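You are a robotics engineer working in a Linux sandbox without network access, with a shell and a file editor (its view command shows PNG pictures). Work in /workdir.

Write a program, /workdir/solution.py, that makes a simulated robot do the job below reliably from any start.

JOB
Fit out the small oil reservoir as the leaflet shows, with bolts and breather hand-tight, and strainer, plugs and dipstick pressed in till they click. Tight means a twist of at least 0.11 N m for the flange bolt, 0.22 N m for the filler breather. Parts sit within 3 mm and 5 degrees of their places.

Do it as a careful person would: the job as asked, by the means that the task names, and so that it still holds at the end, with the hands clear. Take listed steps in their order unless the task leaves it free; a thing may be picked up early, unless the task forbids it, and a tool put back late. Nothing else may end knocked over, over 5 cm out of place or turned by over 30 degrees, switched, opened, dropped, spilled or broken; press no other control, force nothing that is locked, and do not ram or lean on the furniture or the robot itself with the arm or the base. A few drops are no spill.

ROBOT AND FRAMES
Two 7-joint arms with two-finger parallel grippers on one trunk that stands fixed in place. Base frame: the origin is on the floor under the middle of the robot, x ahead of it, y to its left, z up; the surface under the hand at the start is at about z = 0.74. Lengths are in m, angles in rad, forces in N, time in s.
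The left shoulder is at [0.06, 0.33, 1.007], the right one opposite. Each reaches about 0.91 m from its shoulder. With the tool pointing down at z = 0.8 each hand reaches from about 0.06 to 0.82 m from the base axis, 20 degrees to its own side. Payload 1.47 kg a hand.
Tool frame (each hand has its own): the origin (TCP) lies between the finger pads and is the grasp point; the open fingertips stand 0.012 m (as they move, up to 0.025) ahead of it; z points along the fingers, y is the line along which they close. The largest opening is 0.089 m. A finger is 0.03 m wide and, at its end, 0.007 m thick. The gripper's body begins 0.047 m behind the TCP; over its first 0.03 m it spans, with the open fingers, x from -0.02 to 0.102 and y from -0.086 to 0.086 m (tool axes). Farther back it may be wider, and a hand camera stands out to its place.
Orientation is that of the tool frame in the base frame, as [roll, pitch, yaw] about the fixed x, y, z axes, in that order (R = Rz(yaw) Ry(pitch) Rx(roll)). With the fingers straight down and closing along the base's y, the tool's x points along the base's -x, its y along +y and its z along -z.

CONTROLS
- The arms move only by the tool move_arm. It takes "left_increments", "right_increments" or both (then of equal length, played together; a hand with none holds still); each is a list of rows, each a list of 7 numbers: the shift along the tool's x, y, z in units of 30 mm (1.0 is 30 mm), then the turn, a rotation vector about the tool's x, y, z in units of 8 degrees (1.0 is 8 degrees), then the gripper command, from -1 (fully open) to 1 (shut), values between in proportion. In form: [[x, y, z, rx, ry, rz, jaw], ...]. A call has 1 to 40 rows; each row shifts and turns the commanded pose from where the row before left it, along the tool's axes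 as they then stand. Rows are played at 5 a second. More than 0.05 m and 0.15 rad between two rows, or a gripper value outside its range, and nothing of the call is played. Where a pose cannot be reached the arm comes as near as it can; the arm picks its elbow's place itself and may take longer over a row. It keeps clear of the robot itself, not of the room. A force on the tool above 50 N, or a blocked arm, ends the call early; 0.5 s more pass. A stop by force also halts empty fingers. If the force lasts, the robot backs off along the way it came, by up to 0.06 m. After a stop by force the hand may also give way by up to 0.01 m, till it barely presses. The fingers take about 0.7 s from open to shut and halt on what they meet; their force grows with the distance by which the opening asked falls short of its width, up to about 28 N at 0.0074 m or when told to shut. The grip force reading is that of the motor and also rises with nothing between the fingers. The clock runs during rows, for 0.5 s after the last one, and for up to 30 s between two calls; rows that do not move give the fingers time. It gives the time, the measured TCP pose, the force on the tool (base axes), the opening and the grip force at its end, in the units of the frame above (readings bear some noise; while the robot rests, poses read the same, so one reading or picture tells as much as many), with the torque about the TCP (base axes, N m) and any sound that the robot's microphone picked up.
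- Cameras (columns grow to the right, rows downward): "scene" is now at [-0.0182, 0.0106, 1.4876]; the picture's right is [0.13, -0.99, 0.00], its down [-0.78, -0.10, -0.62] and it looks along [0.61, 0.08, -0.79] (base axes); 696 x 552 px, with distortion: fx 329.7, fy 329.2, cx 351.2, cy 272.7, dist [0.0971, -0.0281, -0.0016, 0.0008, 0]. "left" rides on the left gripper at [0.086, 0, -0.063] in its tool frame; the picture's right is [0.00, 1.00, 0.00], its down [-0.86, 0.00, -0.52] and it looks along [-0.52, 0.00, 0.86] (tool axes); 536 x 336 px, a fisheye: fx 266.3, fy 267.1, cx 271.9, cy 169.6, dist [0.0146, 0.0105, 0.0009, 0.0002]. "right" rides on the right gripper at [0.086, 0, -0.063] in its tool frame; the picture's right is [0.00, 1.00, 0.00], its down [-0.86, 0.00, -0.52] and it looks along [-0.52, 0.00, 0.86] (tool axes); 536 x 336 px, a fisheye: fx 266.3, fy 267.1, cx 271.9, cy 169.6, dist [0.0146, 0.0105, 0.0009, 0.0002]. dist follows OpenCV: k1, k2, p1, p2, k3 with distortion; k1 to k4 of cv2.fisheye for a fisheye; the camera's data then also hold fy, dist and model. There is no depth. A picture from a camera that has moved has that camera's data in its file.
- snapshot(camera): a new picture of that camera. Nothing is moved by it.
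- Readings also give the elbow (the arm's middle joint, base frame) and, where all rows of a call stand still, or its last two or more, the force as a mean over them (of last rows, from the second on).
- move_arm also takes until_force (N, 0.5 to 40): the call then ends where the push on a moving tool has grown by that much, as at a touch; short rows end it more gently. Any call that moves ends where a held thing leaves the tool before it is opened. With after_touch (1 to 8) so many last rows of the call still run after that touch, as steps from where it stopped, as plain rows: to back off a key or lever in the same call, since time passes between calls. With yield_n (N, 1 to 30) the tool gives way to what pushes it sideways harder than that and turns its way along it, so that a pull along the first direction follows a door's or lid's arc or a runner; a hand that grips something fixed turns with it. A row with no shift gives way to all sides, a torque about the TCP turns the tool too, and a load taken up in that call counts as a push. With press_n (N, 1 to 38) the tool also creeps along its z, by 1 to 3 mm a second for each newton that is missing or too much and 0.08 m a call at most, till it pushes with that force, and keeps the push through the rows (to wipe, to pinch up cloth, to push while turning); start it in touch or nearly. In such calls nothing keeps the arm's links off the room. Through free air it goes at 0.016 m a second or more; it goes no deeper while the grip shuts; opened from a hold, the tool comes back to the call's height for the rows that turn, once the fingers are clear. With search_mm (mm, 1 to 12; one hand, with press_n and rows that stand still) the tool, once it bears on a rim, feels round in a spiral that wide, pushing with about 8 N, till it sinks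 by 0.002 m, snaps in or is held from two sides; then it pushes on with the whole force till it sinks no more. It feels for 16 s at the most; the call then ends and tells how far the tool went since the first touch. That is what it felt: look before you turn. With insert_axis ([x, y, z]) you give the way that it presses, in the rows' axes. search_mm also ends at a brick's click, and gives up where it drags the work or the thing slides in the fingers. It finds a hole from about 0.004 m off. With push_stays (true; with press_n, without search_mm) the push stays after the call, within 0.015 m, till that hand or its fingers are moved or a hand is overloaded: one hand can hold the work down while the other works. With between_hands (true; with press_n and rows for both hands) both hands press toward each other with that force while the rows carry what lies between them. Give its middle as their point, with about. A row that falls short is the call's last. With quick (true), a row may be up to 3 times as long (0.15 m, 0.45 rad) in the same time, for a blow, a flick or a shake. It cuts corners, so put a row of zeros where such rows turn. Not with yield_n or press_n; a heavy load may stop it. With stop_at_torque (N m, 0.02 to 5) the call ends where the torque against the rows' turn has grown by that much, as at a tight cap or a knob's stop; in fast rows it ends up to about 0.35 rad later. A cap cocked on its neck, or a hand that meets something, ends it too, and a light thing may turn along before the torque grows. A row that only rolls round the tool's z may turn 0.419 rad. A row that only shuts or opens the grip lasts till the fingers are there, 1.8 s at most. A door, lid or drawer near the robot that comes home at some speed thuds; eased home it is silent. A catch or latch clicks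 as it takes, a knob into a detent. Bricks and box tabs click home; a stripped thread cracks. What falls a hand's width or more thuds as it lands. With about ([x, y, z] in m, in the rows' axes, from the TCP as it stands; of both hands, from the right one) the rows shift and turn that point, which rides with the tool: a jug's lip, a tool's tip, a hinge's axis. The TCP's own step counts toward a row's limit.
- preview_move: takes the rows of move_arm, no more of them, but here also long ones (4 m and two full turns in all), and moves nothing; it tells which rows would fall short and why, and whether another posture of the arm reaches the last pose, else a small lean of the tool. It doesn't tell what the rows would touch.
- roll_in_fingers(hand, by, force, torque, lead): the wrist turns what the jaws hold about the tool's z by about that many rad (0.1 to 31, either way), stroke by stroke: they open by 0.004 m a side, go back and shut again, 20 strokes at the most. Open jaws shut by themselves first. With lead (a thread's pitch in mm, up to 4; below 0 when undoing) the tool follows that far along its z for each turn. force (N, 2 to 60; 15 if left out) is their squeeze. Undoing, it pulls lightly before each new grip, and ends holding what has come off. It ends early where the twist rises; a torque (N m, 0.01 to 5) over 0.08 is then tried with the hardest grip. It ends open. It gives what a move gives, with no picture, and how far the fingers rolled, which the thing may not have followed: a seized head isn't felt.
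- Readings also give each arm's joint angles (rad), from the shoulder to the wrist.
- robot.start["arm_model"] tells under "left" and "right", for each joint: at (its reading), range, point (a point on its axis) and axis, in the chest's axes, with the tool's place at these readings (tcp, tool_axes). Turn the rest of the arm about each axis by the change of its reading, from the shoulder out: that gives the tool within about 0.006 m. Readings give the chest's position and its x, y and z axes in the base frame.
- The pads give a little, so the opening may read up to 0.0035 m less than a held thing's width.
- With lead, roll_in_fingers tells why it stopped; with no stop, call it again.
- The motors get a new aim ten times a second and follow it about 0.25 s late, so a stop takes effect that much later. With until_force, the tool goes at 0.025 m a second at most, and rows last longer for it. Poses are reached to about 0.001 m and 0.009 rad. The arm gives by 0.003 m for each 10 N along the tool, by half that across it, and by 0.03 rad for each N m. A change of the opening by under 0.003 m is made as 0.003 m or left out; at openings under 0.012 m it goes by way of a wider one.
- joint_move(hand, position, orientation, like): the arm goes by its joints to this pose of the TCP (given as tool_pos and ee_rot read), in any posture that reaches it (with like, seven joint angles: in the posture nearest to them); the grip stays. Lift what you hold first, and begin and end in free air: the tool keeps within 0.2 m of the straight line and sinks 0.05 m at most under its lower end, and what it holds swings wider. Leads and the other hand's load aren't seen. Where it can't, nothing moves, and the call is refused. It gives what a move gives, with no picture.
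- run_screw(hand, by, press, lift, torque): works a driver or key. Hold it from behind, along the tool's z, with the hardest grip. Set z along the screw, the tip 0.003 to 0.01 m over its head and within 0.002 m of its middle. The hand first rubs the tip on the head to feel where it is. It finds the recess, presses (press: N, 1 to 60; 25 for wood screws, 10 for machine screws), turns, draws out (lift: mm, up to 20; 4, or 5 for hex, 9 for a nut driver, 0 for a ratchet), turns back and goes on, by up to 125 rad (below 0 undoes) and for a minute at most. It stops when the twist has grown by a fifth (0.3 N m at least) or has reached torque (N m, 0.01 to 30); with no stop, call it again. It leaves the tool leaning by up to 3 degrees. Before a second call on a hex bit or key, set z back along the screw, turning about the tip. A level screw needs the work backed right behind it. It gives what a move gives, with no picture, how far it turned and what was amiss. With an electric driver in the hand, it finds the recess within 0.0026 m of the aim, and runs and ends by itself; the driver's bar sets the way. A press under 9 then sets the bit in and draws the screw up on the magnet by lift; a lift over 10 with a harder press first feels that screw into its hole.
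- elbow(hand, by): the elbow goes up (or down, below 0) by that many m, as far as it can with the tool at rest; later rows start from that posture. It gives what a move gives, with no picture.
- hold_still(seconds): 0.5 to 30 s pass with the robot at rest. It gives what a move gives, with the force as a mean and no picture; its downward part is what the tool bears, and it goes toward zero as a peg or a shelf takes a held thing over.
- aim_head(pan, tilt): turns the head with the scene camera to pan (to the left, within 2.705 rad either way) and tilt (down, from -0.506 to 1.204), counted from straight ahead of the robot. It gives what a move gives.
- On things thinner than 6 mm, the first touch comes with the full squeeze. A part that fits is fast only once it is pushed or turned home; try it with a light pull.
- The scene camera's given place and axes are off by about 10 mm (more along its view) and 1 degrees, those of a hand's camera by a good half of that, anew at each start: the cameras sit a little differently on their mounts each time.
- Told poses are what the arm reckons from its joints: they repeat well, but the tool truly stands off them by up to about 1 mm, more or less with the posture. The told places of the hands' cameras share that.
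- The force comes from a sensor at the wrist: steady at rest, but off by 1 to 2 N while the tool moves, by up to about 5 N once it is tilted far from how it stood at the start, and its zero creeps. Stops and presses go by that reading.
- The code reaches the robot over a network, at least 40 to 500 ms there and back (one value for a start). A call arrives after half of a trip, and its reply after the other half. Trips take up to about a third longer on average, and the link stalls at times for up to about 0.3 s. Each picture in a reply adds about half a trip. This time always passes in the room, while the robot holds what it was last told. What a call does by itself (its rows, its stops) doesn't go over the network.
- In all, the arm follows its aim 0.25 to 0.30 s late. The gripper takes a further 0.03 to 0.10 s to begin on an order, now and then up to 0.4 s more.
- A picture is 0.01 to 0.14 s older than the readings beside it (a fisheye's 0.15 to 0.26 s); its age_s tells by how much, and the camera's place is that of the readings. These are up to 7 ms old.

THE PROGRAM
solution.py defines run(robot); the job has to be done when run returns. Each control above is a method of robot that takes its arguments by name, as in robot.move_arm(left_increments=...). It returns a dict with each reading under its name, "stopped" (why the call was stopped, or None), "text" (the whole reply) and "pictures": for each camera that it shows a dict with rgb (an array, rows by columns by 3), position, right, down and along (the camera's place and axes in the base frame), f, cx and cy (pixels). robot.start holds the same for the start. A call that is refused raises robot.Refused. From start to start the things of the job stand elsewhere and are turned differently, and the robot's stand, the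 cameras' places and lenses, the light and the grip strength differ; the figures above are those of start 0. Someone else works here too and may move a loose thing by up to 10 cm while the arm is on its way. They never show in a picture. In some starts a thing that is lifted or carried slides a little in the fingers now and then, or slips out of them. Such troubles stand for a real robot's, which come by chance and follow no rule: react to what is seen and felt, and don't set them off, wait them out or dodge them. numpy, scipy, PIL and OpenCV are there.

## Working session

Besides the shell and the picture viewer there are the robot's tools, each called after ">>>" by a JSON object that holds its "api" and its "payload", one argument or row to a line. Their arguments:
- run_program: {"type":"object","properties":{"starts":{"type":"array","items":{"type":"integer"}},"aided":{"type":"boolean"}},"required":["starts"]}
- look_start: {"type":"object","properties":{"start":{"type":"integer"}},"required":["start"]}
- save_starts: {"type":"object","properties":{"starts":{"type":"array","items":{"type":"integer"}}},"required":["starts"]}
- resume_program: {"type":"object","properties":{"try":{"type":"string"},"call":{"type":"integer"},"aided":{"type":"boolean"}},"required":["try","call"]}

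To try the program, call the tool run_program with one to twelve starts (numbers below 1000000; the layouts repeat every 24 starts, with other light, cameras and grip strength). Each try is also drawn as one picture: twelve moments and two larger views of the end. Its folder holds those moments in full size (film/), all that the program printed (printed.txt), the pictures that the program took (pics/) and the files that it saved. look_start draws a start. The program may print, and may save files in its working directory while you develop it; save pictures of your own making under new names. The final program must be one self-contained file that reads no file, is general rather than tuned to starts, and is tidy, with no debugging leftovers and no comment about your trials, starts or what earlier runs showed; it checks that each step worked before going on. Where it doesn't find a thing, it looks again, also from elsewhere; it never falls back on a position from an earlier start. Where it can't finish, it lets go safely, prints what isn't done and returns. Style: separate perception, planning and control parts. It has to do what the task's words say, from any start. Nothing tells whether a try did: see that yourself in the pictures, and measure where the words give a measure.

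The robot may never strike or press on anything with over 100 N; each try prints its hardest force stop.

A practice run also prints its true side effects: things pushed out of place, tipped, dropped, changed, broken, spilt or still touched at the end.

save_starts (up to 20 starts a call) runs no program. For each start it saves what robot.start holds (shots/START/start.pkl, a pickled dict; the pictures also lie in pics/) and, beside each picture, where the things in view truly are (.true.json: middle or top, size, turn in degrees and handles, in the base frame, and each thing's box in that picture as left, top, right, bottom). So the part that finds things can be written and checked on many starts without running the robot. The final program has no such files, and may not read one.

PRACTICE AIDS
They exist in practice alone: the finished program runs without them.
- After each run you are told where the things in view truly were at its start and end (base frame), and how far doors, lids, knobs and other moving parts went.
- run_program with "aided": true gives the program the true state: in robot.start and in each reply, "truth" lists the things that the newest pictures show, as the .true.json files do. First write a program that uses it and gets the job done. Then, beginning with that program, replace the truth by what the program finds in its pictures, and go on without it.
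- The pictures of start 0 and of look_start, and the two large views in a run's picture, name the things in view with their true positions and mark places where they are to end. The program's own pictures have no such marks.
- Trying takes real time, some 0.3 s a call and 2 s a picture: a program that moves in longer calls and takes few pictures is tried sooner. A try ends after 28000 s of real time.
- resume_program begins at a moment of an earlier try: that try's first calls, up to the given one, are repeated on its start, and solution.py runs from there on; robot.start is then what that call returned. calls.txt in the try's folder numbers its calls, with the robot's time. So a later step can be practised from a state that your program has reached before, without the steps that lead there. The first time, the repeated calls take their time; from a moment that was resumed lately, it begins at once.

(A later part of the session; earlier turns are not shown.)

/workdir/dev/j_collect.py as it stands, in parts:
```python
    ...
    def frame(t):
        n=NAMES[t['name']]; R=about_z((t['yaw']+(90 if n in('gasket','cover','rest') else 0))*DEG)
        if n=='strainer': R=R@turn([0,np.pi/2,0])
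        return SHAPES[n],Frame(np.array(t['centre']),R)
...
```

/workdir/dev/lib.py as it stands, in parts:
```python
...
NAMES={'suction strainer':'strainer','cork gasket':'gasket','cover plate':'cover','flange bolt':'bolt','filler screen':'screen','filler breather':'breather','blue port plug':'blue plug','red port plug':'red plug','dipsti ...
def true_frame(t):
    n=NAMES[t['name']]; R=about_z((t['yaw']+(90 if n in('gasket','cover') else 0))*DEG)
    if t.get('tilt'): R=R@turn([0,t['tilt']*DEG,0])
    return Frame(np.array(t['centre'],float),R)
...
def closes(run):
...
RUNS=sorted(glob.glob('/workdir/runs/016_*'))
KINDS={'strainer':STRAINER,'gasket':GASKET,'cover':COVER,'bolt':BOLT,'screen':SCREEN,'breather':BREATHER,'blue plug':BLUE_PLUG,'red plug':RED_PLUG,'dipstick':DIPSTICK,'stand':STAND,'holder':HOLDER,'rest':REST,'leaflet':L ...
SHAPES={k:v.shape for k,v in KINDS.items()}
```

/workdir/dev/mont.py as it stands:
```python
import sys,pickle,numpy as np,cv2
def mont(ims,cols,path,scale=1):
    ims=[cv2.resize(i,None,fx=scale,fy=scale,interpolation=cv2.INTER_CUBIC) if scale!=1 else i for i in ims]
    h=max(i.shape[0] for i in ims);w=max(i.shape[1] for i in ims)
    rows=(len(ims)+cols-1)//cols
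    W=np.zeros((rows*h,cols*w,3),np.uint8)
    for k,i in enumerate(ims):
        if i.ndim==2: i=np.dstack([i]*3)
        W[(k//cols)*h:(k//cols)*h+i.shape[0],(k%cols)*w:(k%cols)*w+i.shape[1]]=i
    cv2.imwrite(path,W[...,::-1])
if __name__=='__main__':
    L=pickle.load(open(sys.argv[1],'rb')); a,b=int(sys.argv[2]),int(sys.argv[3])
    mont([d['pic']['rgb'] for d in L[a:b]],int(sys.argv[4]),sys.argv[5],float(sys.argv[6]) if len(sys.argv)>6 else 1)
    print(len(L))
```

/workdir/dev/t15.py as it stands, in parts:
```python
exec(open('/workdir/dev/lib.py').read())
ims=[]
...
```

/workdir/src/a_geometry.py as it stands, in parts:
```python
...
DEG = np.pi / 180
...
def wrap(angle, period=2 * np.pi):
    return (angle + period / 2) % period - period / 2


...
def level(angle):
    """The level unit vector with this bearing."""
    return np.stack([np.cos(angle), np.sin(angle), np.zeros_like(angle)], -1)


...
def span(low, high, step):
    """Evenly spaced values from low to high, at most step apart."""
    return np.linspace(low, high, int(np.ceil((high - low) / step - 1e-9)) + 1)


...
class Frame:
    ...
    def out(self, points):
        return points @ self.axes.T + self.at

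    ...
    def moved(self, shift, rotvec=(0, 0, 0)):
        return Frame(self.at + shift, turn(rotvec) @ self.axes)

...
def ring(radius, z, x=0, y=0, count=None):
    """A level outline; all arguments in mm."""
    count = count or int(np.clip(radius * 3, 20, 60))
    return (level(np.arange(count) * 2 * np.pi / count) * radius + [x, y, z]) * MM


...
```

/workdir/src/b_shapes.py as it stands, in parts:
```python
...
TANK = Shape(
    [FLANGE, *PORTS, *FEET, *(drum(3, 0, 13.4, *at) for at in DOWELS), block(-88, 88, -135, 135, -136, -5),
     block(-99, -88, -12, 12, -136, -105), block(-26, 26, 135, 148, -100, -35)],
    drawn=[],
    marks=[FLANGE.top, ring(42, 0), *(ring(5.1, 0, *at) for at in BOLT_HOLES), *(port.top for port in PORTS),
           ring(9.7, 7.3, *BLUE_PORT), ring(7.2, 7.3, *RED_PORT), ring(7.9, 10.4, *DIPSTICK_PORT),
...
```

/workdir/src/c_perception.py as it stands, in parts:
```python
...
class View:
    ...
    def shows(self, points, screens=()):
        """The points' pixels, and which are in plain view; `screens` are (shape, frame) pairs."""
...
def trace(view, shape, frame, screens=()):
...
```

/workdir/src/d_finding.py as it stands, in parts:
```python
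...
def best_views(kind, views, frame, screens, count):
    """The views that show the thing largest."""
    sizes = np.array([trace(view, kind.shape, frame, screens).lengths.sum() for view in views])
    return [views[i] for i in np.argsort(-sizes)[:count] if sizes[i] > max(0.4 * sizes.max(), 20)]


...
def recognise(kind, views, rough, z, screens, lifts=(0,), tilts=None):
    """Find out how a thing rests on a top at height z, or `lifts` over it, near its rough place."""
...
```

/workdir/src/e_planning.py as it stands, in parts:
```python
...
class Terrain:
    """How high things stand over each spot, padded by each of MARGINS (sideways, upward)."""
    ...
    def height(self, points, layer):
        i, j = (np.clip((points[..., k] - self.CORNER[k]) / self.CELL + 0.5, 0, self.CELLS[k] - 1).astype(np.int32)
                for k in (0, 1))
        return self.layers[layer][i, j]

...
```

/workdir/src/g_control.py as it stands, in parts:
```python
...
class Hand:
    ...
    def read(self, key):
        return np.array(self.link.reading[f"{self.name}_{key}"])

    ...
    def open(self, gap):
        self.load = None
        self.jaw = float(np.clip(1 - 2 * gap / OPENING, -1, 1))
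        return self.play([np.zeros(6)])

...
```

View /workdir/tmp/m.png

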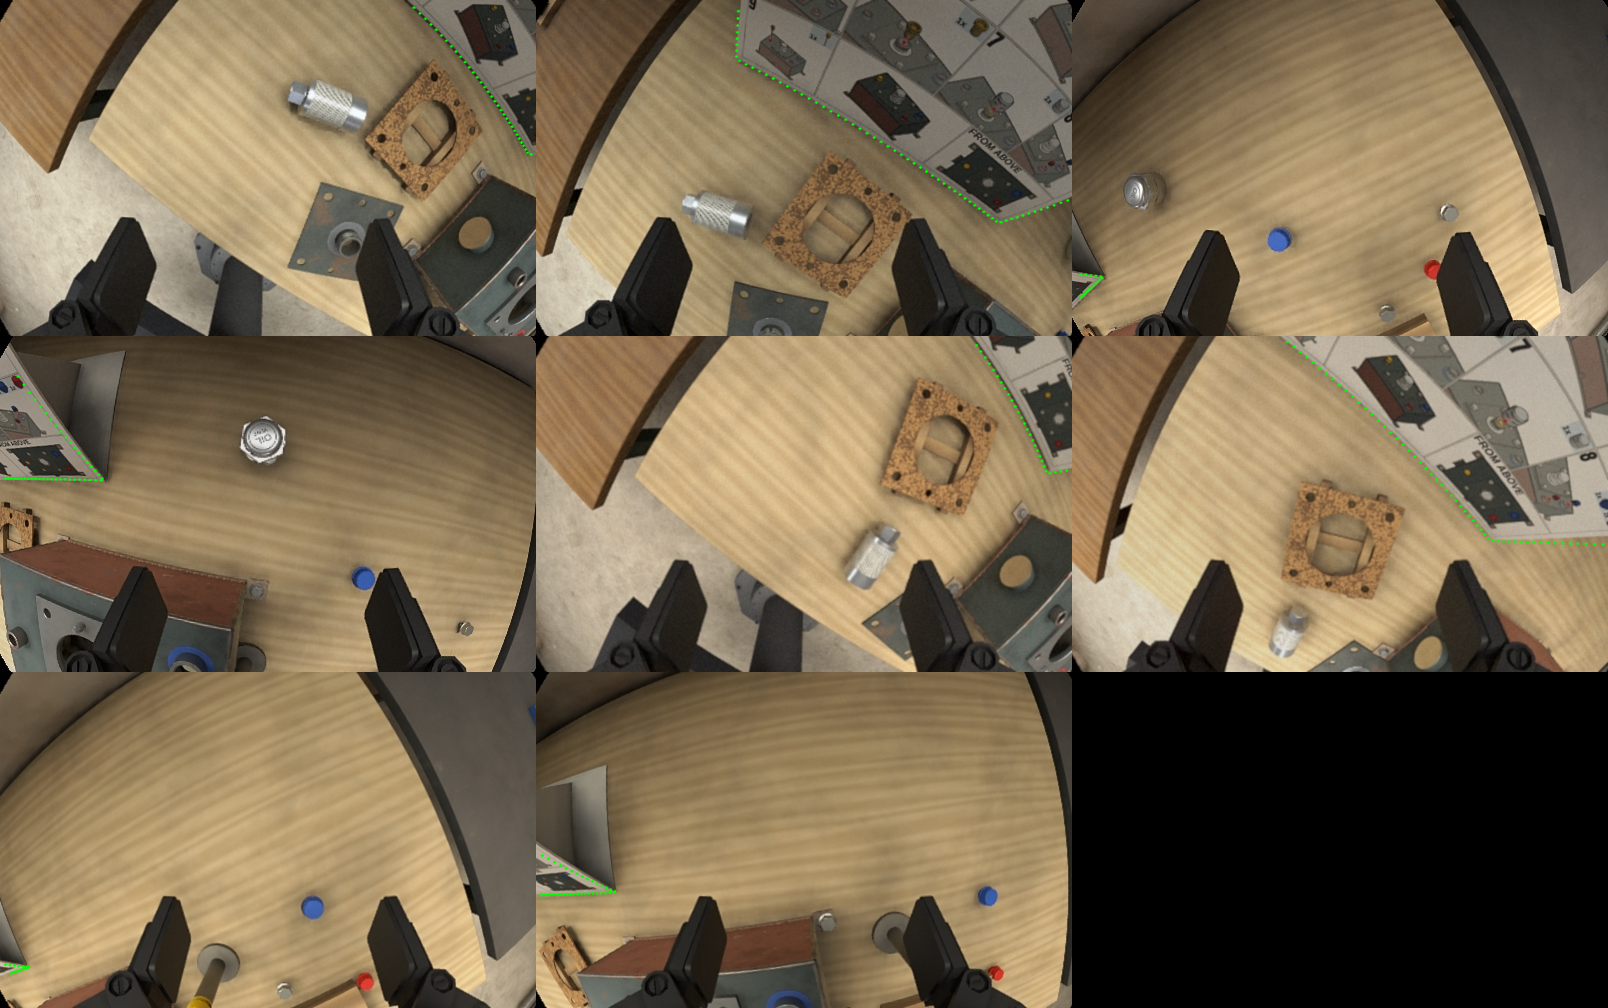

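```bash
cd /workdir && cat dev/base.py dev/e4.py dev/e5.py dev/e6.py; ls runs
```

```text
import numpy as np, pickle, cv2
from scipy.spatial.transform import Rotation as Rot
DOWN=np.diag([-1.,1,-1])
def Rz(a): return Rot.from_rotvec([0,0,a]).as_matrix()
def Ry(a): return Rot.from_rotvec([0,a,0]).as_matrix()
def Rx(a): return Rot.from_rotvec([a,0,0]).as_matrix()
def tool(yaw,pitch=0,roll=0): return Rz(yaw)@DOWN@Ry(pitch)@Rx(roll)
class Kin:
    def __init__(s,m,chest):
        s.at=np.array(m['at']); s.rng=np.array(m['range']); s.pt=np.array(m['point'])+chest; s.ax=np.array(m['axis']); s.ax/=np.linalg.norm(s.ax,axis=1)[:,None]
        s.tcp=np.array(m['tcp'])+chest; s.R0=Rot.from_matrix(np.array(m['tool_axes']).T).as_matrix()
    def fk(s,q):
        R=np.eye(3); t=np.zeros(3); P=[];A=[]
        Rs=Rot.from_rotvec(s.ax*(q-s.at)[:,None]).as_matrix()
        for i in range(7):
            P.append(R@s.pt[i]+t); A.append(R@s.ax[i])
            t=t+R@(s.pt[i]-Rs[i]@s.pt[i]); R=R@Rs[i]
        return R@s.tcp+t,R@s.R0,np.array(P),np.array(A)
class Bot:
    def __init__(s,robot):
        s.r=robot; s.last=robot.start; s.jaw={'left':-1,'right':-1}; s.log=[]; s.n=0
    def call(s,name,**k):
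        s.n+=1
        r=getattr(s.r,name)(**k)
        if 'clock' in r: s.last=r
        if r.get('stopped'): print('  call',s.n,name,'stopped:',r['stopped'].split('; the commanded')[0])
        return r
    def pose(s,h): return np.array(s.last[h+'_tool_pos']),Rot.from_euler('xyz',s.last[h+'_ee_rot']).as_matrix()
    def q(s,h): return np.array(s.last[h+'_joint angles'])
    def rows(s,h,p,R,step=0.04,turn=0.13):
        p0,R0=s.pose(h); w=Rot.from_matrix(R0.T@R).as_rotvec()
        n=int(max(1,np.ceil(np.linalg.norm(p-p0)/step),np.ceil(np.linalg.norm(w)/turn)))
        out=[]
        for i in range(n):
            Ri=R0@Rot.from_rotvec(w*i/n).as_matrix()
            out.append([*(Ri.T@(p-p0)/n/0.03),*(w/n/np.radians(8)),s.jaw[h]])
        return [[float(v) for v in r] for r in out]
    def line(s,h,p,R=None,step=0.04,**k):
        if R is None: R=s.pose(h)[1]
        rows=s.rows(h,np.array(p,float),R,step)
        for i in range(0,len(rows),40):
            r=s.call('move_arm',**{h+'_increments':rows[i:i+40]},**k)
            if r['stopped']: break
        return r
    def jm(s,h,p,R,like=None):
        k={} if like is None else {'like':[float(v) for v in like]}
        return s.call('joint_move',hand=h,position=[float(v) for v in p],orientation=[float(v) for v in Rot.from_matrix(R).as_euler('xyz')],**k)
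    def grip(s,h,gap):
        s.jaw[h]=float(np.clip(1-2*gap/0.0887,-1,1))
        return s.call('move_arm',**{h+'_increments':[[0,0,0,0,0,0,s.jaw[h]]]})
    def snap(s,h,tag=''):
        r=s.call('snapshot',camera=h)
        d=dict(pic=r['pictures'][h],cam=h,tag=tag,truth=r.get('truth'),state={k:v for k,v in s.last.items() if k not in('pictures','truth')},n=s.n)
        s.log.append(d); return d
    def save(s): pickle.dump(s.log,open('log.pkl','wb'))
    def show(s,h,tag=''):
        r=s.last; print(s.n,tag,r['clock'],r[h+'_tool_pos'],r[h+'_ee_rot'],'F',r[h+'_wrist_force'],'T',r[h+'_torque'],'gap',r[h+'_finger_gap'],r[h+'_finger_force'],'q',r[h+'_joint angles'],{k:v for k,v in r.items() if v is not None and not k.startswith(('stopped','left_','right_','chest','head','pictures','truth','text','clock')) and 'joints allow' not in k},flush=True)
CAMP=np.array([0.086,0,-0.063]); CAMD=np.array([-0.518,0,0.855])
def view(target,dist,yaw,pitch=0):
    R=tool(yaw,pitch); return np.array(target)-R@(CAMP+CAMD*dist),R
def ik(K,p,R,q0,rest=None,it=120):
    q=np.array(q0,float)
    for i in range(it):
        pp,RR,P,A=K.fk(q); e=np.r_[p-pp,.3*Rot.from_matrix(R@RR.T).as_rotvec()]
        J=np.r_[np.cross(A,pp-P).T,.3*A.T]; Ji=J.T@np.linalg.inv(J@J.T+1e-4*np.eye(6)); dq=Ji@e
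        if rest is not None and i<it-20: dq+=(np.eye(7)-Ji@J)@(np.array([0,0,1,0,.1,0,0])*(rest-q))*.4
        m=np.abs(dq).max(); q=np.clip(q+dq*min(1,.3/max(m,1e-9)),K.rng[:,0]+.03,K.rng[:,1]-.03)
        if m<1e-4: break
    return q,np.linalg.norm(e)
def posture(K,h,p,R):
    sy=K.pt[0][1]; sg=K.ax[0][2]; az=np.arctan2(p[1]-sy,p[0]-.06); best=None
    for j7 in(0,-2.2,2.2):
        q,e=ik(K,p,R,[sg*az,0,0,1.9,0,1.1,j7],np.zeros(7)); c=e*1000+abs(q[2])+.3*abs(q[4])
        if best is None or c<best[0]: best=(c,q,e)
    return best[1],best[2]
def jgo(b,h,p,R):
    K=Kin(b.r.start['arm_model'][h] if 'arm_model' in b.r.start else pickle.load(open('/workdir/shots/2/start.pkl','rb'))['arm_model'][h],np.array([0,0,1.007]))
    q,e=posture(K,h,np.array(p,float),R)
    if e>1e-3: print('ik err',e)
    r=b.jm(h,p,R,q); print('   like',np.round(q,2),'got',b.q(h)); return r
def tip(g): return .0122+np.sqrt(.055**2-(g/2-.0089)**2)-.04204
def down(b,h,d,f=4,step=.01,**k):
    p,R=b.pose(h); r=b.line(h,p-[0,0,d],R,step=step,until_force=f,**k); b.show(h,'down'); return r
def up(b,h,d): p,R=b.pose(h); return b.line(h,p+[0,0,d],R)
def press(b,h,n,rows=5,**k):
    r=b.call('move_arm',**{h+'_increments':[[0,0,0,0,0,0,b.jaw[h]]]*rows},press_n=n,**k); b.show(h,'press'); return r
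def exact(b,h,p,R,step=.04):
    b.line(h,p,R,step); b.line(h,p,R)
def truth(b,name,src=None): return [t for t in (src or pickle.load(open('/workdir/tmp/truth2.pkl','rb'))) if t['name']==name]
TK=np.array([.4700,-.0095,0])
def run(robot):
    b=Bot(robot); h='right'; b.n=80
    def T(name,tag=''):
        t=b.snap(h,tag)['truth']; print('     ',tag,[(x['centre'],x['yaw'],x['tilt'],x['foot_top_z']) for x in t if name in x['name'] and np.hypot(*(np.array(x['centre'])-b.pose(h)[0])[:2])<.03 and 'stand' not in x['name'] and 'holder' not in x['name']])
    def pick(xy,z,w,yaw,name,lift=.96):
        R=tool(np.radians(yaw)); p=np.array([*xy,z+tip(w)]); b.jaw[h]=1-2*(w+.02)/.0887
        b.line(h,[*xy,1.0],R); b.line(h,p+[0,0,.05],R); T(name,'pre'); exact(b,h,p,R,.02); b.grip(h,0); b.show(h,'grip '+name); b.line(h,[*xy,lift],R); b.show(h,'lifted'); T(name,'held')
    def roll(**k):
        r=b.call('roll_in_fingers',hand=h,**k); b.show(h,'roll'); print('     ',r['text'].split('head pan')[1].split('\n',1)[1].replace('\n',' | ')); return r
    R=tool(np.radians(-90))
    for i,(xy,yaw,hole,off) in enumerate([((.457,-.404),-48-60,(1,1),0),((.341,-.445),-93+30,(-1,1),0.0012),((.257,-.332),-23-60,(1,-1),0.0025),((.33,-.034),-90,(-1,-1),0)]):
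        pick(xy,.7545,.017,yaw,'bolt')
        p=TK+[hole[0]*.0508+off,hole[1]*.0468,.882+.0145+tip(.017)]
        b.line(h,p+[0,0,.04],R); exact(b,h,p+[0,0,.004],R); T('bolt','over'); print('call',b.n); down(b,h,.016,3,.004)
        if i==2: press(b,h,8,3,search_mm=4)
        T('bolt','down'); print('call',b.n)
        if i==3:
            b.grip(h,.03); T('bolt','let go')
        for k in range(4):
            r=roll(by=31,lead=1.5,torque=.16,force=20)
            if 'twist' in r['text'] or r['stopped']: break
        b.grip(h,.035); up(b,h,.05); T('bolt','done'); b.save()
    print('call',b.n)
    pick((.639,-.129),.768,.031,-180,'screen',.98)
    p=TK+[0,0,.905+.028+tip(.031)]; b.line(h,p+[0,0,.02],R); exact(b,h,p+[0,0,.004],R); T('screen','over'); down(b,h,.04,3,.004); T('screen','down'); b.grip(h,.05); up(b,h,.05); T('screen','done'); print('call',b.n)
    pick((.3,.021),.763,.046,-172+90,'breather',1.0)
    p=TK+[0,0,.915+.023+tip(.046)]; b.line(h,p+[0,0,.02],R); exact(b,h,p+[0,0,.004],R); T('breather','over'); down(b,h,.04,4,.004); T('breather','down'); print('call',b.n)
    for k in range(4):
        r=roll(by=31,lead=1.5,torque=.3,force=25); T('breather')
        if 'twist' in r['text'] or r['stopped']: break
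    b.grip(h,.07); up(b,h,.06); T('breather','done'); print('call',b.n); b.save()
    for xy,w,name,port in [((.464,-.487),.025,'blue',(.0438,-.1038)),((.614,-.064),.02,'red',(-.0438,-.1038))]:
        pick(xy,.7535,w,-180,name,1.0); R=tool(np.radians(-90))
        p=TK+[*port,.8833+.0135+tip(w)]; b.line(h,[p[0],p[1],1.0],R); exact(b,h,p+[0,0,.004],R); T(name,'over'); down(b,h,.02,3,.004); T(name,'down'); print('call',b.n); press(b,h,30,10); b.grip(h,w+.02); up(b,h,.06); T(name,'done')
    b.save(); print('call',b.n)
    pick((.476,-.173),.850,.024,-90,'dipstick',1.04)
    p=TK+[0,.1038,.8865+.098+tip(.024)]; b.line(h,[p[0],p[1],1.04],R); exact(b,h,p+[0,0,.004],R); T('dipstick','over'); down(b,h,.11,3,.004); T('dipstick','down'); print('call',b.n); press(b,h,30,10); b.grip(h,.044); up(b,h,.06); T('dipstick','done')
    b.line(h,[.4,-.2,1.05]); b.save()
TK=np.array([.4700,-.0095,0])
def run(robot):
    b=Bot(robot); h='right'
    print([(t['name'],t['centre']) for t in robot.start['truth'] if 'plug' in t['name']])
    def T(name,tag=''):
        t=b.snap(h,tag)['truth']; print('     ',tag,[(x['centre'],x['yaw'],x['tilt'],x['foot_top_z']) for x in t if name in x['name'] and np.hypot(*(np.array(x['centre'])-b.pose(h)[0])[:2])<.06 and 'stand' not in x['name'] and 'holder' not in x['name']])
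    def pick(xy,z,w,yaw,name,lift=.96):
        R=tool(np.radians(yaw)); p=np.array([*xy,z+tip(w)]); b.jaw[h]=1-2*(w+.02)/.0887
        b.line(h,[*xy,1.0],R); exact(b,h,p,R,.02); b.grip(h,0); b.show(h,'grip '+name); b.line(h,[*xy,lift],R)
    R=tool(np.radians(-90))
    for xy,w,name,port in [((.614,-.064),.02,'red',(-.0438,-.1038)),((.464,-.487),.025,'blue',(.0438,-.1038))]:
        pick(xy,.7535,w,-180,name,1.0)
        p=TK+[*port,.8833+.0135+tip(w)]; b.line(h,[p[0],p[1],1.0],R); exact(b,h,p+[0,0,.004],R); down(b,h,.02,3,.004); T(name,'down')
        if name=='red':
            b.grip(h,.035); T(name,'let go'); up(b,h,.03); b.grip(h,0)
            p=TK+[*port,.9075+.0246]; exact(b,h,p+[0,0,.004],R); down(b,h,.012,3,.004)
        for n in (15,22,28,33,38):
            r=press(b,h,n,8,**({} if name=='red' else {'yield_n':2}))
            if r.get('heard'): break
        if name!='red': b.grip(h,.04)
        up(b,h,.06); T(name,'done')
    pick((.476,-.173),.850,.024,-90,'dipstick',1.05)
    p=TK+[0,.1038,.8865+.098+tip(.024)]; b.line(h,[p[0],p[1],1.05],R); exact(b,h,p+[0,0,.004],R); T('dipstick','over'); down(b,h,.11,3,.004); T('dipstick','down'); print('call',b.n)
    for n in (15,22,28,33,38):
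        r=press(b,h,n,8)
        if r.get('heard'): break
    b.grip(h,.044); up(b,h,.06); T('dipstick','done')
    b.line(h,[.4,-.2,1.05]); b.save()
TK=np.array([.4700,-.0095,0])
def run(robot):
    b=Bot(robot); h='right'; b.n=80
    def T(name,tag=''):
        t=b.snap(h,tag)['truth']; print('     ',tag,[(x['centre'],x['yaw'],x['tilt']) for x in t if name in x['name'] and np.hypot(*(np.array(x['centre'])-b.pose(h)[0])[:2])<.04 and 'stand' not in x['name'] and 'holder' not in x['name']])
    def pick(xy,z,w,yaw,name,lift=.97,lean=0):
        R=tool(np.radians(yaw),np.radians(lean)); p=np.array([*xy,z+.004])-R[:,2]*(tip(w)-.004); b.jaw[h]=1-2*(w+.02)/.0887
        b.line(h,[*p[:2],1.0],R); exact(b,h,p,R,.02); b.grip(h,0); b.show(h,'grip '+name); b.line(h,[*p[:2],lift],R)
    def roll(**k):
        r=b.call('roll_in_fingers',hand=h,**k); b.show(h,'roll'); return r
    def turn(c,ang,dz,step,**k):
        p,R=b.pose(h); n=int(np.ceil(abs(ang)/step)); rows=[]
        for i in range(n):
            p1=c+Rz(ang/n)@(p-c)+[0,0,dz/n]; R1=Rz(ang/n)@R
            rows.append([float(v) for v in [*(R.T@(p1-p)/.03),*(Rot.from_matrix(R.T@R1).as_rotvec()/np.radians(8)),b.jaw[h]]]); p,R=p1,R1
        return b.call('move_arm',**{h+'_increments':rows},**k)
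    for i,(xy,yaw,hole,lean,own) in enumerate([((.457,-.404),-48-60,(1,1),10,0),((.341,-.445),-93,(-1,1),0,1),((.257,-.332),-23-60,(1,-1),10,1)]):
        pick(xy,.7545+.0026*lean/10,.017,yaw,'bolt',lean=lean)
        R=tool(np.radians(-90),np.radians(lean)); c=TK+[hole[0]*.0508,hole[1]*.0468,.882+.0145+.004+.0026*lean/10]; p=c-R[:,2]*(tip(.017)-.004)
        b.line(h,[*p[:2],.97],R); exact(b,h,p+[0,0,.004],R); down(b,h,.016,3,.004); T('bolt','down')
        if not own:
            for k in range(3):
                r=roll(by=31,lead=1.5,torque=.16,force=20); T('bolt')
                if 'twist' in r['text'] or r['stopped']: break
        else:
            S=np.pi if lean==0 else 2*np.pi/3
            for k in range(14):
                p,R=b.pose(h)
                r=turn(c,-S,-.0015*S/2/np.pi,.4 if lean==0 else .14,stop_at_torque=.06); b.show(h,'stroke')
                if r['stopped']:
                    T('bolt','stop')
                    for j in range(3):
                        r=turn(c,-.4,0,.03,stop_at_torque=.15); b.show(h,'tighten'); b.call('hold_still',seconds=.5); b.show(h,'still'); T('bolt')
                        if r['stopped']: break
                    break
                b.grip(h,.028); turn(c,S,0,.4 if lean==0 else .14); b.grip(h,0)
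                if k%3==0: T('bolt')
        b.grip(h,.035); up(b,h,.05); T('bolt','done')
    R=tool(np.radians(-90))
    for xy,w,name,port in [((.614,-.064),.02,'red',(-.0438,-.1038))]:
        pick(xy,.7535,w,-180,name,1.0)
        p=TK+[*port,.8833+.0135+tip(w)]; b.line(h,[p[0],p[1],1.0],R); exact(b,h,p+[0,0,.004],R); down(b,h,.02,3,.004); T(name,'down')
        for n in (15,22,28,33,38):
            r=press(b,h,n,8,yield_n=1); T(name)
            if r.get('heard'): break
        b.grip(h,.04); up(b,h,.06); T(name,'done')
    b.save()
003_start2
004_start2
005_start2
006_start2
007_start2
008_start2
009_start2
010_start2
011_start2
012_start2
012_start26
012_start50
012_start74
013_start2
014_start0
014_start1
015_start2
016_start100
016_start101
016_start102
016_start103
016_start104
016_start105
016_start107
016_start111
016_start113
016_start117
016_start119
016_start99
```

```bash
cd /workdir && python3 - <<'E'
s=open('src/d_finding.py').read()
s=s.replace('''    sizes = np.array([trace(view, kind.shape, frame, screens).lengths.sum() for view in views])
    return [views[i] for i in np.argsort(-sizes)[:count] if sizes[i] > max(0.4 * sizes.max(), 20)]
''','''    sizes = np.array([view.shows(frame.out(kind.swatches), screens)[1].mean() / np.linalg.norm(view.camera.at - frame.at)
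                      for view in views])
    return [views[i] for i in np.argsort(-sizes)[:count] if sizes[i] > 0.3 * sizes.max()]
''')
open('src/d_finding.py','w').write(s)
E
cat > dev/t16.py <<'E'
exec(open('/workdir/dev/lib.py').read())
cv2.setNumThreads(1); rng=np.random.default_rng(0)
for run in RUNS[int(sys.argv[1])::int(sys.argv[2])]:
    for n,t,vs,tank in closes(run):
        k=KINDS[n]; z=tank.at[2]-.136
        others={(NAMES[u['name']],*np.round(u['centre'][:2],2)):u for v in vs for u in v.d['truth'] if u['name'] in NAMES and not(u['name']==t['name'] and np.linalg.norm(np.subtract(u['centre'],t['centre']))<.01)}
        screens=[(TANK,tank)]+[(SHAPES[kk[0]],true_frame(u)) for kk,u in others.items() if kk[0]!='rest' and np.linalg.norm(np.subtract(u['centre'],t['centre']))<.2]
        f=true_frame(t); t0=time.time()
        g=recognise(k,vs,f.moved(np.r_[rng.normal(0,.002,2),0],[0,0,rng.normal(0,.03)]),z,screens,lifts=span(0,.012,.004) if n=='bolt' else (0,)); t1=time.time()-t0
        # an empty spot nearby
        for _ in range(30):
            d=level(rng.uniform(0,7))*(k.radius*2+.025); 
            if Terrain(z,screens).height((f.at+d)[None]+np.vstack([ring(k.radius*1e3+10,0),[[0,0,0]]]),1).max()<z+.004: break
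        e=recognise(k,vs,f.moved(d),z,screens+[(k.shape,f)])
        dy=wrap(g.frame.yaw-f.yaw,k.period)/DEG if k.period and t['tilt']==0 else 0
        print(n[:6].ljust(6),run[-3:],len(vs),np.round((g.frame.at-f.at)*1e3,1),'tilt %d/%d dyaw %.1f'%(g.frame.tilt/DEG,t['tilt'],dy),'sc %.2f (%.2f %.2f) empty %.2f  %.1fs'%(g.score,g.colour,g.edges,e.score,t1),flush=True)
E
(python3 dev/t16.py 0 2 > tmp/a.txt &  python3 dev/t16.py 1 2 > tmp/b.txt; wait); sort tmp/a.txt tmp/b.txt | sed 's/  */ /g'
```

```text
blue p 100 2 [-0.2 -0.1 -0.8] tilt 0/0 dyaw 0.0 sc 0.76 (0.98 0.65) empty 0.05 0.2s
blue p 101 2 [ 0.9 -0.5 -0.7] tilt 0/0 dyaw 0.0 sc 0.77 (0.96 0.67) empty 0.02 0.1s
blue p 102 2 [ 0.3 -0.5 -0.9] tilt 0/0 dyaw 0.0 sc 0.78 (0.98 0.68) empty 0.05 0.1s
blue p 103 2 [ 0.4 0.2 -0.5] tilt 0/0 dyaw 0.0 sc 0.77 (0.97 0.67) empty 0.06 0.1s
blue p 104 2 [-0. 0.1 -1.1] tilt 0/0 dyaw 0.0 sc 0.73 (0.98 0.61) empty 0.02 0.2s
blue p 105 2 [-0.3 0.3 -0.3] tilt 0/0 dyaw 0.0 sc 0.77 (0.98 0.66) empty 0.01 0.1s
blue p 107 2 [ 0.6 -0.5 0.6] tilt 0/0 dyaw 0.0 sc 0.75 (0.98 0.64) empty 0.02 0.1s
blue p 111 2 [-0. -0.4 -0.4] tilt 179/180 dyaw 0.0 sc 0.73 (0.93 0.63) empty 0.02 0.1s
blue p 113 2 [ 0.6 -0.4 -0.1] tilt 0/0 dyaw 0.0 sc 0.74 (0.97 0.62) empty 0.01 0.1s
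blue p 117 2 [ 0.1 -0.9 -1.2] tilt 0/0 dyaw 0.0 sc 0.77 (0.98 0.67) empty 0.17 0.1s
blue p 119 2 [ 0.1 -0.3 -0.2] tilt 0/0 dyaw 0.0 sc 0.76 (0.98 0.64) empty 0.02 0.1s
blue p t99 2 [ 0.7 -0.1 0. ] tilt 0/0 dyaw 0.0 sc 0.76 (0.93 0.68) empty 0.02 0.1s
bolt 100 2 [ 0. -0.2 0.3] tilt 0/0 dyaw -4.2 sc 0.60 (0.81 0.49) empty 0.08 0.3s
bolt 100 2 [ 0.1 -0.4 0. ] tilt 0/0 dyaw -3.2 sc 0.58 (0.78 0.48) empty 0.05 0.4s
bolt 100 2 [ 0.5 -1.1 0.6] tilt 0/0 dyaw -0.0 sc 0.58 (0.79 0.47) empty 0.08 0.4s
bolt 100 2 [ 1.2 0.3 -0.7] tilt 0/0 dyaw -6.4 sc 0.62 (0.83 0.51) empty 0.03 0.3s
bolt 101 2 [-0. -0.4 -0. ] tilt 0/0 dyaw -2.1 sc 0.59 (0.77 0.50) empty 0.05 0.4s
bolt 101 2 [-0.2 -0.4 -0.3] tilt 0/0 dyaw 5.5 sc 0.56 (0.78 0.45) empty 0.06 0.4s
bolt 101 2 [-0.3 -0.1 -0.5] tilt 0/0 dyaw 5.6 sc 0.57 (0.75 0.48) empty 0.08 0.3s
bolt 101 2 [-0.7 -0.7 -0.6] tilt 0/0 dyaw 2.5 sc 0.50 (0.62 0.43) empty 0.02 0.4s
bolt 102 2 [ 1.2 0.4 -0.7] tilt 0/0 dyaw -1.9 sc 0.54 (0.62 0.50) empty 0.05 0.4s
bolt 102 2 [-0.2 0.9 -0.4] tilt 0/0 dyaw -0.1 sc 0.59 (0.75 0.52) empty 0.02 0.4s
bolt 102 2 [-0.3 0.4 -0.7] tilt 0/0 dyaw -0.2 sc 0.58 (0.75 0.50) empty 0.03 0.4s
bolt 102 2 [0. 0.2 0.1] tilt 0/0 dyaw 8.2 sc 0.57 (0.75 0.48) empty 0.02 0.4s
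bolt 103 2 [ 0.3 0. -0.5] tilt 0/0 dyaw -1.5 sc 0.60 (0.70 0.54) empty 0.03 0.4s
bolt 103 2 [ 0.7 0. -0.1] tilt 0/0 dyaw 9.9 sc 0.62 (0.83 0.52) empty 0.01 0.3s
bolt 103 2 [-0. 0.4 0.1] tilt 0/0 dyaw -4.7 sc 0.59 (0.78 0.50) empty 0.12 0.4s
bolt 103 2 [-0.2 -0. -0.3] tilt 0/0 dyaw 0.5 sc 0.60 (0.82 0.49) empty 0.03 0.3s
bolt 104 2 [ 0.2 -0.5 -0.3] tilt 0/0 dyaw -2.1 sc 0.55 (0.77 0.44) empty 0.04 0.3s
bolt 104 2 [ 0.9 -0.3 0.2] tilt 0/0 dyaw -2.9 sc 0.58 (0.77 0.49) empty 0.15 0.3s
bolt 104 2 [0.1 0.2 0.2] tilt 0/0 dyaw -9.7 sc 0.56 (0.73 0.48) empty 0.01 0.3s
bolt 104 2 [0.7 0.4 0.2] tilt 0/0 dyaw 3.0 sc 0.56 (0.79 0.45) empty 0.02 0.3s
bolt 105 2 [ 0. -0.5 0.6] tilt 0/0 dyaw 0.7 sc 0.57 (0.82 0.44) empty 0.01 0.4s
bolt 105 2 [0.1 0.9 0.9] tilt 0/0 dyaw -2.7 sc 0.57 (0.75 0.47) empty 0.06 0.4s
bolt 105 2 [0.4 0.3 0.6] tilt 0/0 dyaw 3.9 sc 0.60 (0.78 0.50) empty 0.21 0.4s
bolt 105 2 [1. 0.2 0.3] tilt 0/0 dyaw -2.6 sc 0.76 (0.98 0.65) empty 0.06 0.2s
bolt 107 2 [ 0. -0.4 1.2] tilt 0/0 dyaw -4.0 sc 0.59 (0.85 0.46) empty 0.10 0.4s
bolt 107 2 [-0. 0.4 1.1] tilt 0/0 dyaw -9.0 sc 0.61 (0.84 0.50) empty 0.06 0.3s
bolt 107 2 [-0.5 -0.4 0.5] tilt 0/0 dyaw -4.7 sc 0.63 (0.86 0.52) empty 0.06 0.3s
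bolt 107 2 [0.5 0.2 1.6] tilt 0/0 dyaw -4.4 sc 0.60 (0.85 0.47) empty 0.28 0.3s
bolt 111 2 [ 0.1 -0.1 0.2] tilt 0/0 dyaw 7.3 sc 0.56 (0.73 0.47) empty 0.17 0.4s
bolt 111 2 [ 0.3 -0.3 -0.2] tilt 0/0 dyaw -2.7 sc 0.58 (0.72 0.51) empty 0.03 0.4s
bolt 111 2 [ 0.6 -0.4 0.1] tilt 0/0 dyaw -3.3 sc 0.59 (0.72 0.52) empty 0.03 0.4s
bolt 111 2 [-0.2 -0.6 0.1] tilt 0/0 dyaw -0.6 sc 0.57 (0.77 0.47) empty 0.01 0.4s
bolt 113 2 [ 0.4 -2.1 -0.2] tilt 0/0 dyaw -3.2 sc 0.57 (0.63 0.53) empty 0.07 0.4s
bolt 113 2 [ 1.7 -0.5 2.1] tilt 0/0 dyaw -1.4 sc 0.57 (0.74 0.49) empty 0.05 0.4s
bolt 113 2 [-0.2 -1.3 0.6] tilt 0/0 dyaw 6.2 sc 0.57 (0.73 0.49) empty 0.02 0.4s
bolt 113 2 [-0.7 -0.9 0.3] tilt 0/0 dyaw -0.6 sc 0.56 (0.74 0.47) empty 0.03 0.4s
bolt 117 2 [ 0.3 -0.2 -0. ] tilt 0/0 dyaw 5.7 sc 0.61 (0.85 0.48) empty 0.05 0.3s
bolt 117 2 [ 0.3 -1.1 -0.1] tilt 180/180 dyaw 0.0 sc 0.56 (0.93 0.38) empty 0.03 0.3s
bolt 117 2 [-0.3 -0. -1.6] tilt 0/0 dyaw 0.6 sc 0.57 (0.80 0.45) empty 0.02 0.3s
bolt 117 2 [-0.8 -0.6 0.2] tilt 0/0 dyaw 4.9 sc 0.55 (0.81 0.42) empty 0.05 0.3s
bolt 119 2 [ 0.3 0.7 -0. ] tilt 0/0 dyaw 6.9 sc 0.58 (0.75 0.49) empty 0.02 0.3s
bolt 119 2 [-0.2 0.8 -0.1] tilt 0/0 dyaw -2.9 sc 0.58 (0.81 0.46) empty 0.17 0.3s
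bolt 119 2 [0.1 0.4 0.1] tilt 0/0 dyaw 4.0 sc 0.63 (0.86 0.51) empty 0.06 0.3s
bolt 119 2 [0.3 0.1 0.2] tilt 180/180 dyaw 0.0 sc 0.60 (0.95 0.43) empty 0.09 0.3s
bolt t99 2 [ 0.1 -0.7 0.7] tilt 0/0 dyaw -4.0 sc 0.56 (0.68 0.49) empty 0.02 0.4s
bolt t99 2 [ 0.2 -0.8 0.3] tilt 0/0 dyaw -5.1 sc 0.54 (0.74 0.44) empty 0.02 0.3s
bolt t99 2 [-0.3 -0.4 0.9] tilt 0/0 dyaw -0.0 sc 0.58 (0.67 0.53) empty 0.02 0.4s
bolt t99 2 [0. 0.1 0.4] tilt 0/0 dyaw -4.8 sc 0.56 (0.72 0.47) empty 0.04 0.3s
breath 100 2 [-0. -1.2 0. ] tilt 0/0 dyaw 0.0 sc 0.61 (0.88 0.48) empty 0.01 0.4s
breath 101 2 [0.2 0.1 0.4] tilt 0/0 dyaw -0.8 sc 0.58 (0.91 0.41) empty 0.02 0.4s
breath 102 2 [-0. -0.4 0.3] tilt 0/0 dyaw -1.1 sc 0.62 (0.85 0.51) empty 0.05 0.4s
breath 103 2 [-0.1 0.2 0.4] tilt 0/0 dyaw 0.7 sc 0.55 (0.89 0.38) empty 0.01 0.3s
breath 104 2 [ 0.8 -0.8 -0.6] tilt 0/0 dyaw -5.8 sc 0.52 (0.84 0.36) empty 0.01 0.4s
breath 105 2 [-0. 0.3 0.2] tilt 0/0 dyaw 0.0 sc 0.55 (0.85 0.40) empty 0.04 0.4s
breath 107 2 [-0.1 -0.3 0.8] tilt 0/0 dyaw -0.5 sc 0.56 (0.87 0.41) empty 0.02 0.4s
breath 111 2 [ 0.4 -0.9 0.1] tilt 0/0 dyaw -0.0 sc 0.57 (0.81 0.45) empty 0.02 0.4s
breath 113 2 [ 0.8 -1. -0.6] tilt 0/0 dyaw 0.1 sc 0.68 (0.90 0.56) empty 0.01 0.4s
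breath 117 2 [-0.1 -0.3 0.2] tilt 0/0 dyaw 0.4 sc 0.52 (0.90 0.34) empty 0.01 0.4s
breath 119 2 [-0. -0.1 -0.1] tilt 0/0 dyaw -0.6 sc 0.61 (0.87 0.47) empty 0.09 0.4s
breath t99 2 [-0.7 -1.2 -0.8] tilt 0/0 dyaw -1.4 sc 0.61 (0.80 0.52) empty 0.02 0.3s
cover 100 2 [-0. -0.4 0.8] tilt 0/0 dyaw -0.7 sc 0.69 (0.79 0.64) empty 0.39 0.4s
cover 101 2 [-0.4 1.4 -0. ] tilt 0/0 dyaw 0.5 sc 0.69 (0.75 0.65) empty 0.30 0.5s
cover 102 2 [0.9 0.2 1.2] tilt 0/0 dyaw -0.2 sc 0.65 (0.73 0.62) empty 0.34 0.4s
cover 103 2 [-0. -0.5 0.6] tilt 0/0 dyaw -0.6 sc 0.72 (0.78 0.68) empty 0.17 0.4s
cover 104 2 [-0.3 -0.1 0.2] tilt 0/0 dyaw -0.4 sc 0.68 (0.77 0.64) empty 0.38 0.4s
cover 105 2 [ 0.4 -0. 1.4] tilt 0/0 dyaw 0.2 sc 0.70 (0.77 0.67) empty 0.18 0.4s
cover 107 2 [-0.3 0.6 0.9] tilt 0/0 dyaw -0.2 sc 0.69 (0.83 0.62) empty 0.39 0.4s
cover 111 2 [0.1 0.3 0.3] tilt 0/0 dyaw -0.5 sc 0.67 (0.79 0.61) empty 0.41 0.3s
cover 113 2 [-0.5 -0.3 -0.3] tilt 0/0 dyaw -0.1 sc 0.69 (0.75 0.66) empty 0.44 0.4s
cover 117 2 [ 0.8 -0.6 0.3] tilt 0/0 dyaw 0.1 sc 0.69 (0.78 0.65) empty 0.11 0.4s
cover 119 2 [0.9 0.2 1.1] tilt 0/0 dyaw 1.2 sc 0.64 (0.78 0.57) empty 0.37 0.5s
cover t99 2 [0.3 0.3 0.8] tilt 0/0 dyaw -0.3 sc 0.68 (0.76 0.63) empty 0.20 0.4s
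dipsti 100 2 [ 0.3 0.2 -0.5] tilt 0/0 dyaw 0.0 sc 0.76 (0.98 0.65) empty 0.11 0.2s
dipsti 101 2 [ 0.2 0.3 -0.5] tilt 0/0 dyaw 0.0 sc 0.76 (0.98 0.65) empty 0.08 0.2s
dipsti 102 2 [ 0.5 0.2 -0.5] tilt 0/0 dyaw 0.0 sc 0.75 (0.98 0.63) empty 0.07 0.2s
dipsti 103 2 [ 0. -0.1 0.2] tilt 0/0 dyaw 0.0 sc 0.78 (0.98 0.68) empty 0.15 0.2s
dipsti 104 2 [ 0.2 -0.2 -0.3] tilt 0/0 dyaw 0.0 sc 0.76 (0.98 0.65) empty 0.07 0.2s
dipsti 105 2 [0.1 0.3 0.8] tilt 0/0 dyaw 0.0 sc 0.76 (0.98 0.65) empty 0.10 0.2s
dipsti 107 2 [-0.5 -0.7 1.1] tilt 0/0 dyaw 0.0 sc 0.74 (0.97 0.63) empty 0.05 0.2s
dipsti 111 2 [ 0.8 -0.5 -0.5] tilt 0/0 dyaw 0.0 sc 0.71 (0.89 0.62) empty 0.09 0.2s
dipsti 113 2 [ 1.1 -1.2 0.8] tilt 0/0 dyaw 0.0 sc 0.76 (0.93 0.67) empty 0.21 0.2s
dipsti 117 2 [ 0.3 0.2 -0. ] tilt 0/0 dyaw 0.0 sc 0.77 (0.92 0.70) empty 0.08 0.2s
dipsti 119 2 [-0.2 0.1 -0.4] tilt 0/0 dyaw 0.0 sc 0.77 (0.98 0.66) empty 0.05 0.2s
dipsti t99 2 [0.7 0.1 0.4] tilt 0/0 dyaw 0.0 sc 0.77 (0.98 0.67) empty 0.12 0.2s
gasket 100 2 [ 0.1 -0.1 -0.1] tilt 0/0 dyaw -0.0 sc 0.67 (0.93 0.53) empty 0.18 0.3s
gasket 101 2 [-0.7 0.9 -0.5] tilt 0/0 dyaw 0.0 sc 0.67 (0.92 0.54) empty 0.24 0.4s
gasket 102 2 [0.1 0.5 0.2] tilt 0/0 dyaw -0.5 sc 0.66 (0.87 0.55) empty 0.17 0.3s
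gasket 103 2 [ 0.4 -0.1 0.3] tilt 0/0 dyaw 0.1 sc 0.68 (0.92 0.56) empty 0.17 0.3s
gasket 104 2 [-0.5 -1.1 -1.1] tilt 0/0 dyaw -0.2 sc 0.64 (0.89 0.52) empty 0.03 0.3s
gasket 105 2 [-0.3 1. 1.8] tilt 0/0 dyaw 0.5 sc 0.66 (0.90 0.54) empty 0.08 0.3s
gasket 107 2 [-0.3 0.3 0.6] tilt 0/0 dyaw 0.1 sc 0.67 (0.94 0.54) empty 0.13 0.3s
gasket 111 2 [ 0.8 0.9 -0. ] tilt 0/0 dyaw -0.3 sc 0.64 (0.87 0.53) empty 0.14 0.3s
gasket 113 2 [-0.1 -0.2 -0.4] tilt 0/0 dyaw -0.1 sc 0.66 (0.89 0.55) empty 0.16 0.3s
gasket 117 2 [ 0.3 -0.3 0.2] tilt 0/0 dyaw -0.6 sc 0.65 (0.91 0.51) empty 0.13 0.3s
gasket 119 2 [ 0.7 -0.4 0.6] tilt 0/0 dyaw 0.6 sc 0.64 (0.87 0.52) empty 0.12 0.3s
gasket t99 2 [0.7 1.2 0.5] tilt 0/0 dyaw -0.3 sc 0.66 (0.88 0.55) empty 0.13 0.3s
red pl 100 2 [-0. -1. -0.7] tilt 0/0 dyaw 0.0 sc 0.75 (0.94 0.66) empty 0.01 0.1s
red pl 101 2 [-0.2 -0.3 -0.7] tilt 0/0 dyaw 0.0 sc 0.75 (0.94 0.65) empty 0.02 0.1s
red pl 102 2 [ 0.7 0. -0.1] tilt 0/0 dyaw 0.0 sc 0.70 (0.70 0.71) empty 0.05 0.1s
red pl 103 2 [ 0.2 -0.2 -0.6] tilt 0/0 dyaw 0.0 sc 0.76 (0.93 0.68) empty 0.04 0.1s
red pl 104 2 [ 0.6 -0.1 0.2] tilt 0/0 dyaw 0.0 sc 0.69 (0.87 0.61) empty 0.04 0.1s
red pl 105 2 [ 0.1 -0. -0.2] tilt 0/0 dyaw 0.0 sc 0.71 (0.88 0.63) empty 0.07 0.1s
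red pl 107 2 [0.1 0.3 0.9] tilt 179/180 dyaw 0.0 sc 0.67 (0.95 0.54) empty 0.04 0.1s
red pl 111 2 [ 1.1 -1.1 -0.1] tilt 0/0 dyaw 0.0 sc 0.74 (0.79 0.71) empty 0.06 0.1s
red pl 113 2 [ 1.1 -1. 0.5] tilt 0/0 dyaw 0.0 sc 0.74 (0.89 0.66) empty 0.00 0.1s
red pl 117 2 [ 0.4 -0.8 0.1] tilt 0/0 dyaw 0.0 sc 0.67 (0.77 0.63) empty 0.01 0.1s
red pl 119 2 [ 0.2 0.4 -0.4] tilt 0/0 dyaw 0.0 sc 0.72 (0.82 0.67) empty 0.01 0.1s
red pl t99 2 [ 0.3 -0.2 -0. ] tilt 0/0 dyaw 0.0 sc 0.76 (0.96 0.66) empty 0.03 0.1s
screen 100 2 [ 0.1 -0.2 -0.1] tilt 0/0 dyaw 0.0 sc 0.65 (0.64 0.65) empty 0.04 0.1s
screen 101 2 [ 0.1 -0.2 -0.1] tilt 0/0 dyaw 0.0 sc 0.71 (0.95 0.59) empty 0.04 0.1s
screen 102 2 [-0.7 0.2 -1.1] tilt 0/0 dyaw 0.0 sc 0.65 (0.73 0.61) empty 0.03 0.1s
screen 103 2 [ 0.2 -0.6 -0.5] tilt 0/0 dyaw 0.0 sc 0.71 (0.95 0.59) empty 0.04 0.1s
screen 104 2 [ 0. -0.7 -0.2] tilt 0/0 dyaw 0.0 sc 0.71 (0.93 0.60) empty 0.07 0.1s
screen 105 2 [-0.1 0.3 -0.3] tilt 0/0 dyaw 0.0 sc 0.66 (0.69 0.65) empty 0.01 0.1s
screen 107 2 [ 0.1 -0.4 1.2] tilt 0/0 dyaw 0.0 sc 0.72 (0.95 0.60) empty 0.01 0.1s
screen 111 2 [ 0.3 -0.5 -0.1] tilt 0/0 dyaw 0.0 sc 0.71 (0.94 0.59) empty 0.01 0.1s
screen 113 2 [ 0.9 -0. -0.2] tilt 0/0 dyaw 0.0 sc 0.73 (0.95 0.62) empty 0.10 0.1s
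screen 117 2 [-0.4 -0.7 -1. ] tilt 0/0 dyaw 0.0 sc 0.71 (0.95 0.59) empty 0.03 0.1s
screen 119 2 [ 0.2 -0. -0.4] tilt 0/0 dyaw 0.0 sc 0.74 (0.94 0.63) empty 0.13 0.1s
screen t99 2 [ 0.4 -0.6 0.5] tilt 0/0 dyaw 0.0 sc 0.70 (0.86 0.61) empty 0.03 0.1s
strain 100 2 [0.6 0.6 0.2] tilt 89/90 dyaw 0.0 sc 0.52 (0.85 0.35) empty 0.21 0.4s
strain 101 2 [-0.4 0.3 -1.3] tilt 89/90 dyaw 0.0 sc 0.65 (0.91 0.53) empty 0.07 0.4s
strain 102 2 [-0. -0.3 -0.5] tilt 89/90 dyaw 0.0 sc 0.50 (0.85 0.32) empty 0.08 0.4s
strain 104 2 [-0.3 0.3 -1.2] tilt 89/90 dyaw 0.0 sc 0.57 (0.84 0.43) empty 0.11 0.3s
strain 107 2 [-0.4 0.6 0.1] tilt 89/90 dyaw 0.0 sc 0.61 (0.89 0.47) empty 0.10 0.3s
strain 111 2 [-0.2 0.5 -0.7] tilt 89/90 dyaw 0.0 sc 0.58 (0.85 0.45) empty 0.05 0.3s
strain 113 2 [-1.8 -0.5 -1.2] tilt 90/90 dyaw 0.0 sc 0.55 (0.87 0.38) empty 0.03 0.3s
strain 117 2 [ 0.2 -0.9 -0.2] tilt 89/90 dyaw 0.0 sc 0.58 (0.83 0.46) empty 0.12 0.4s
strain 119 2 [-0.2 -0. -0.5] tilt 89/90 dyaw 0.0 sc 0.55 (0.84 0.41) empty 0.06 0.4s
```

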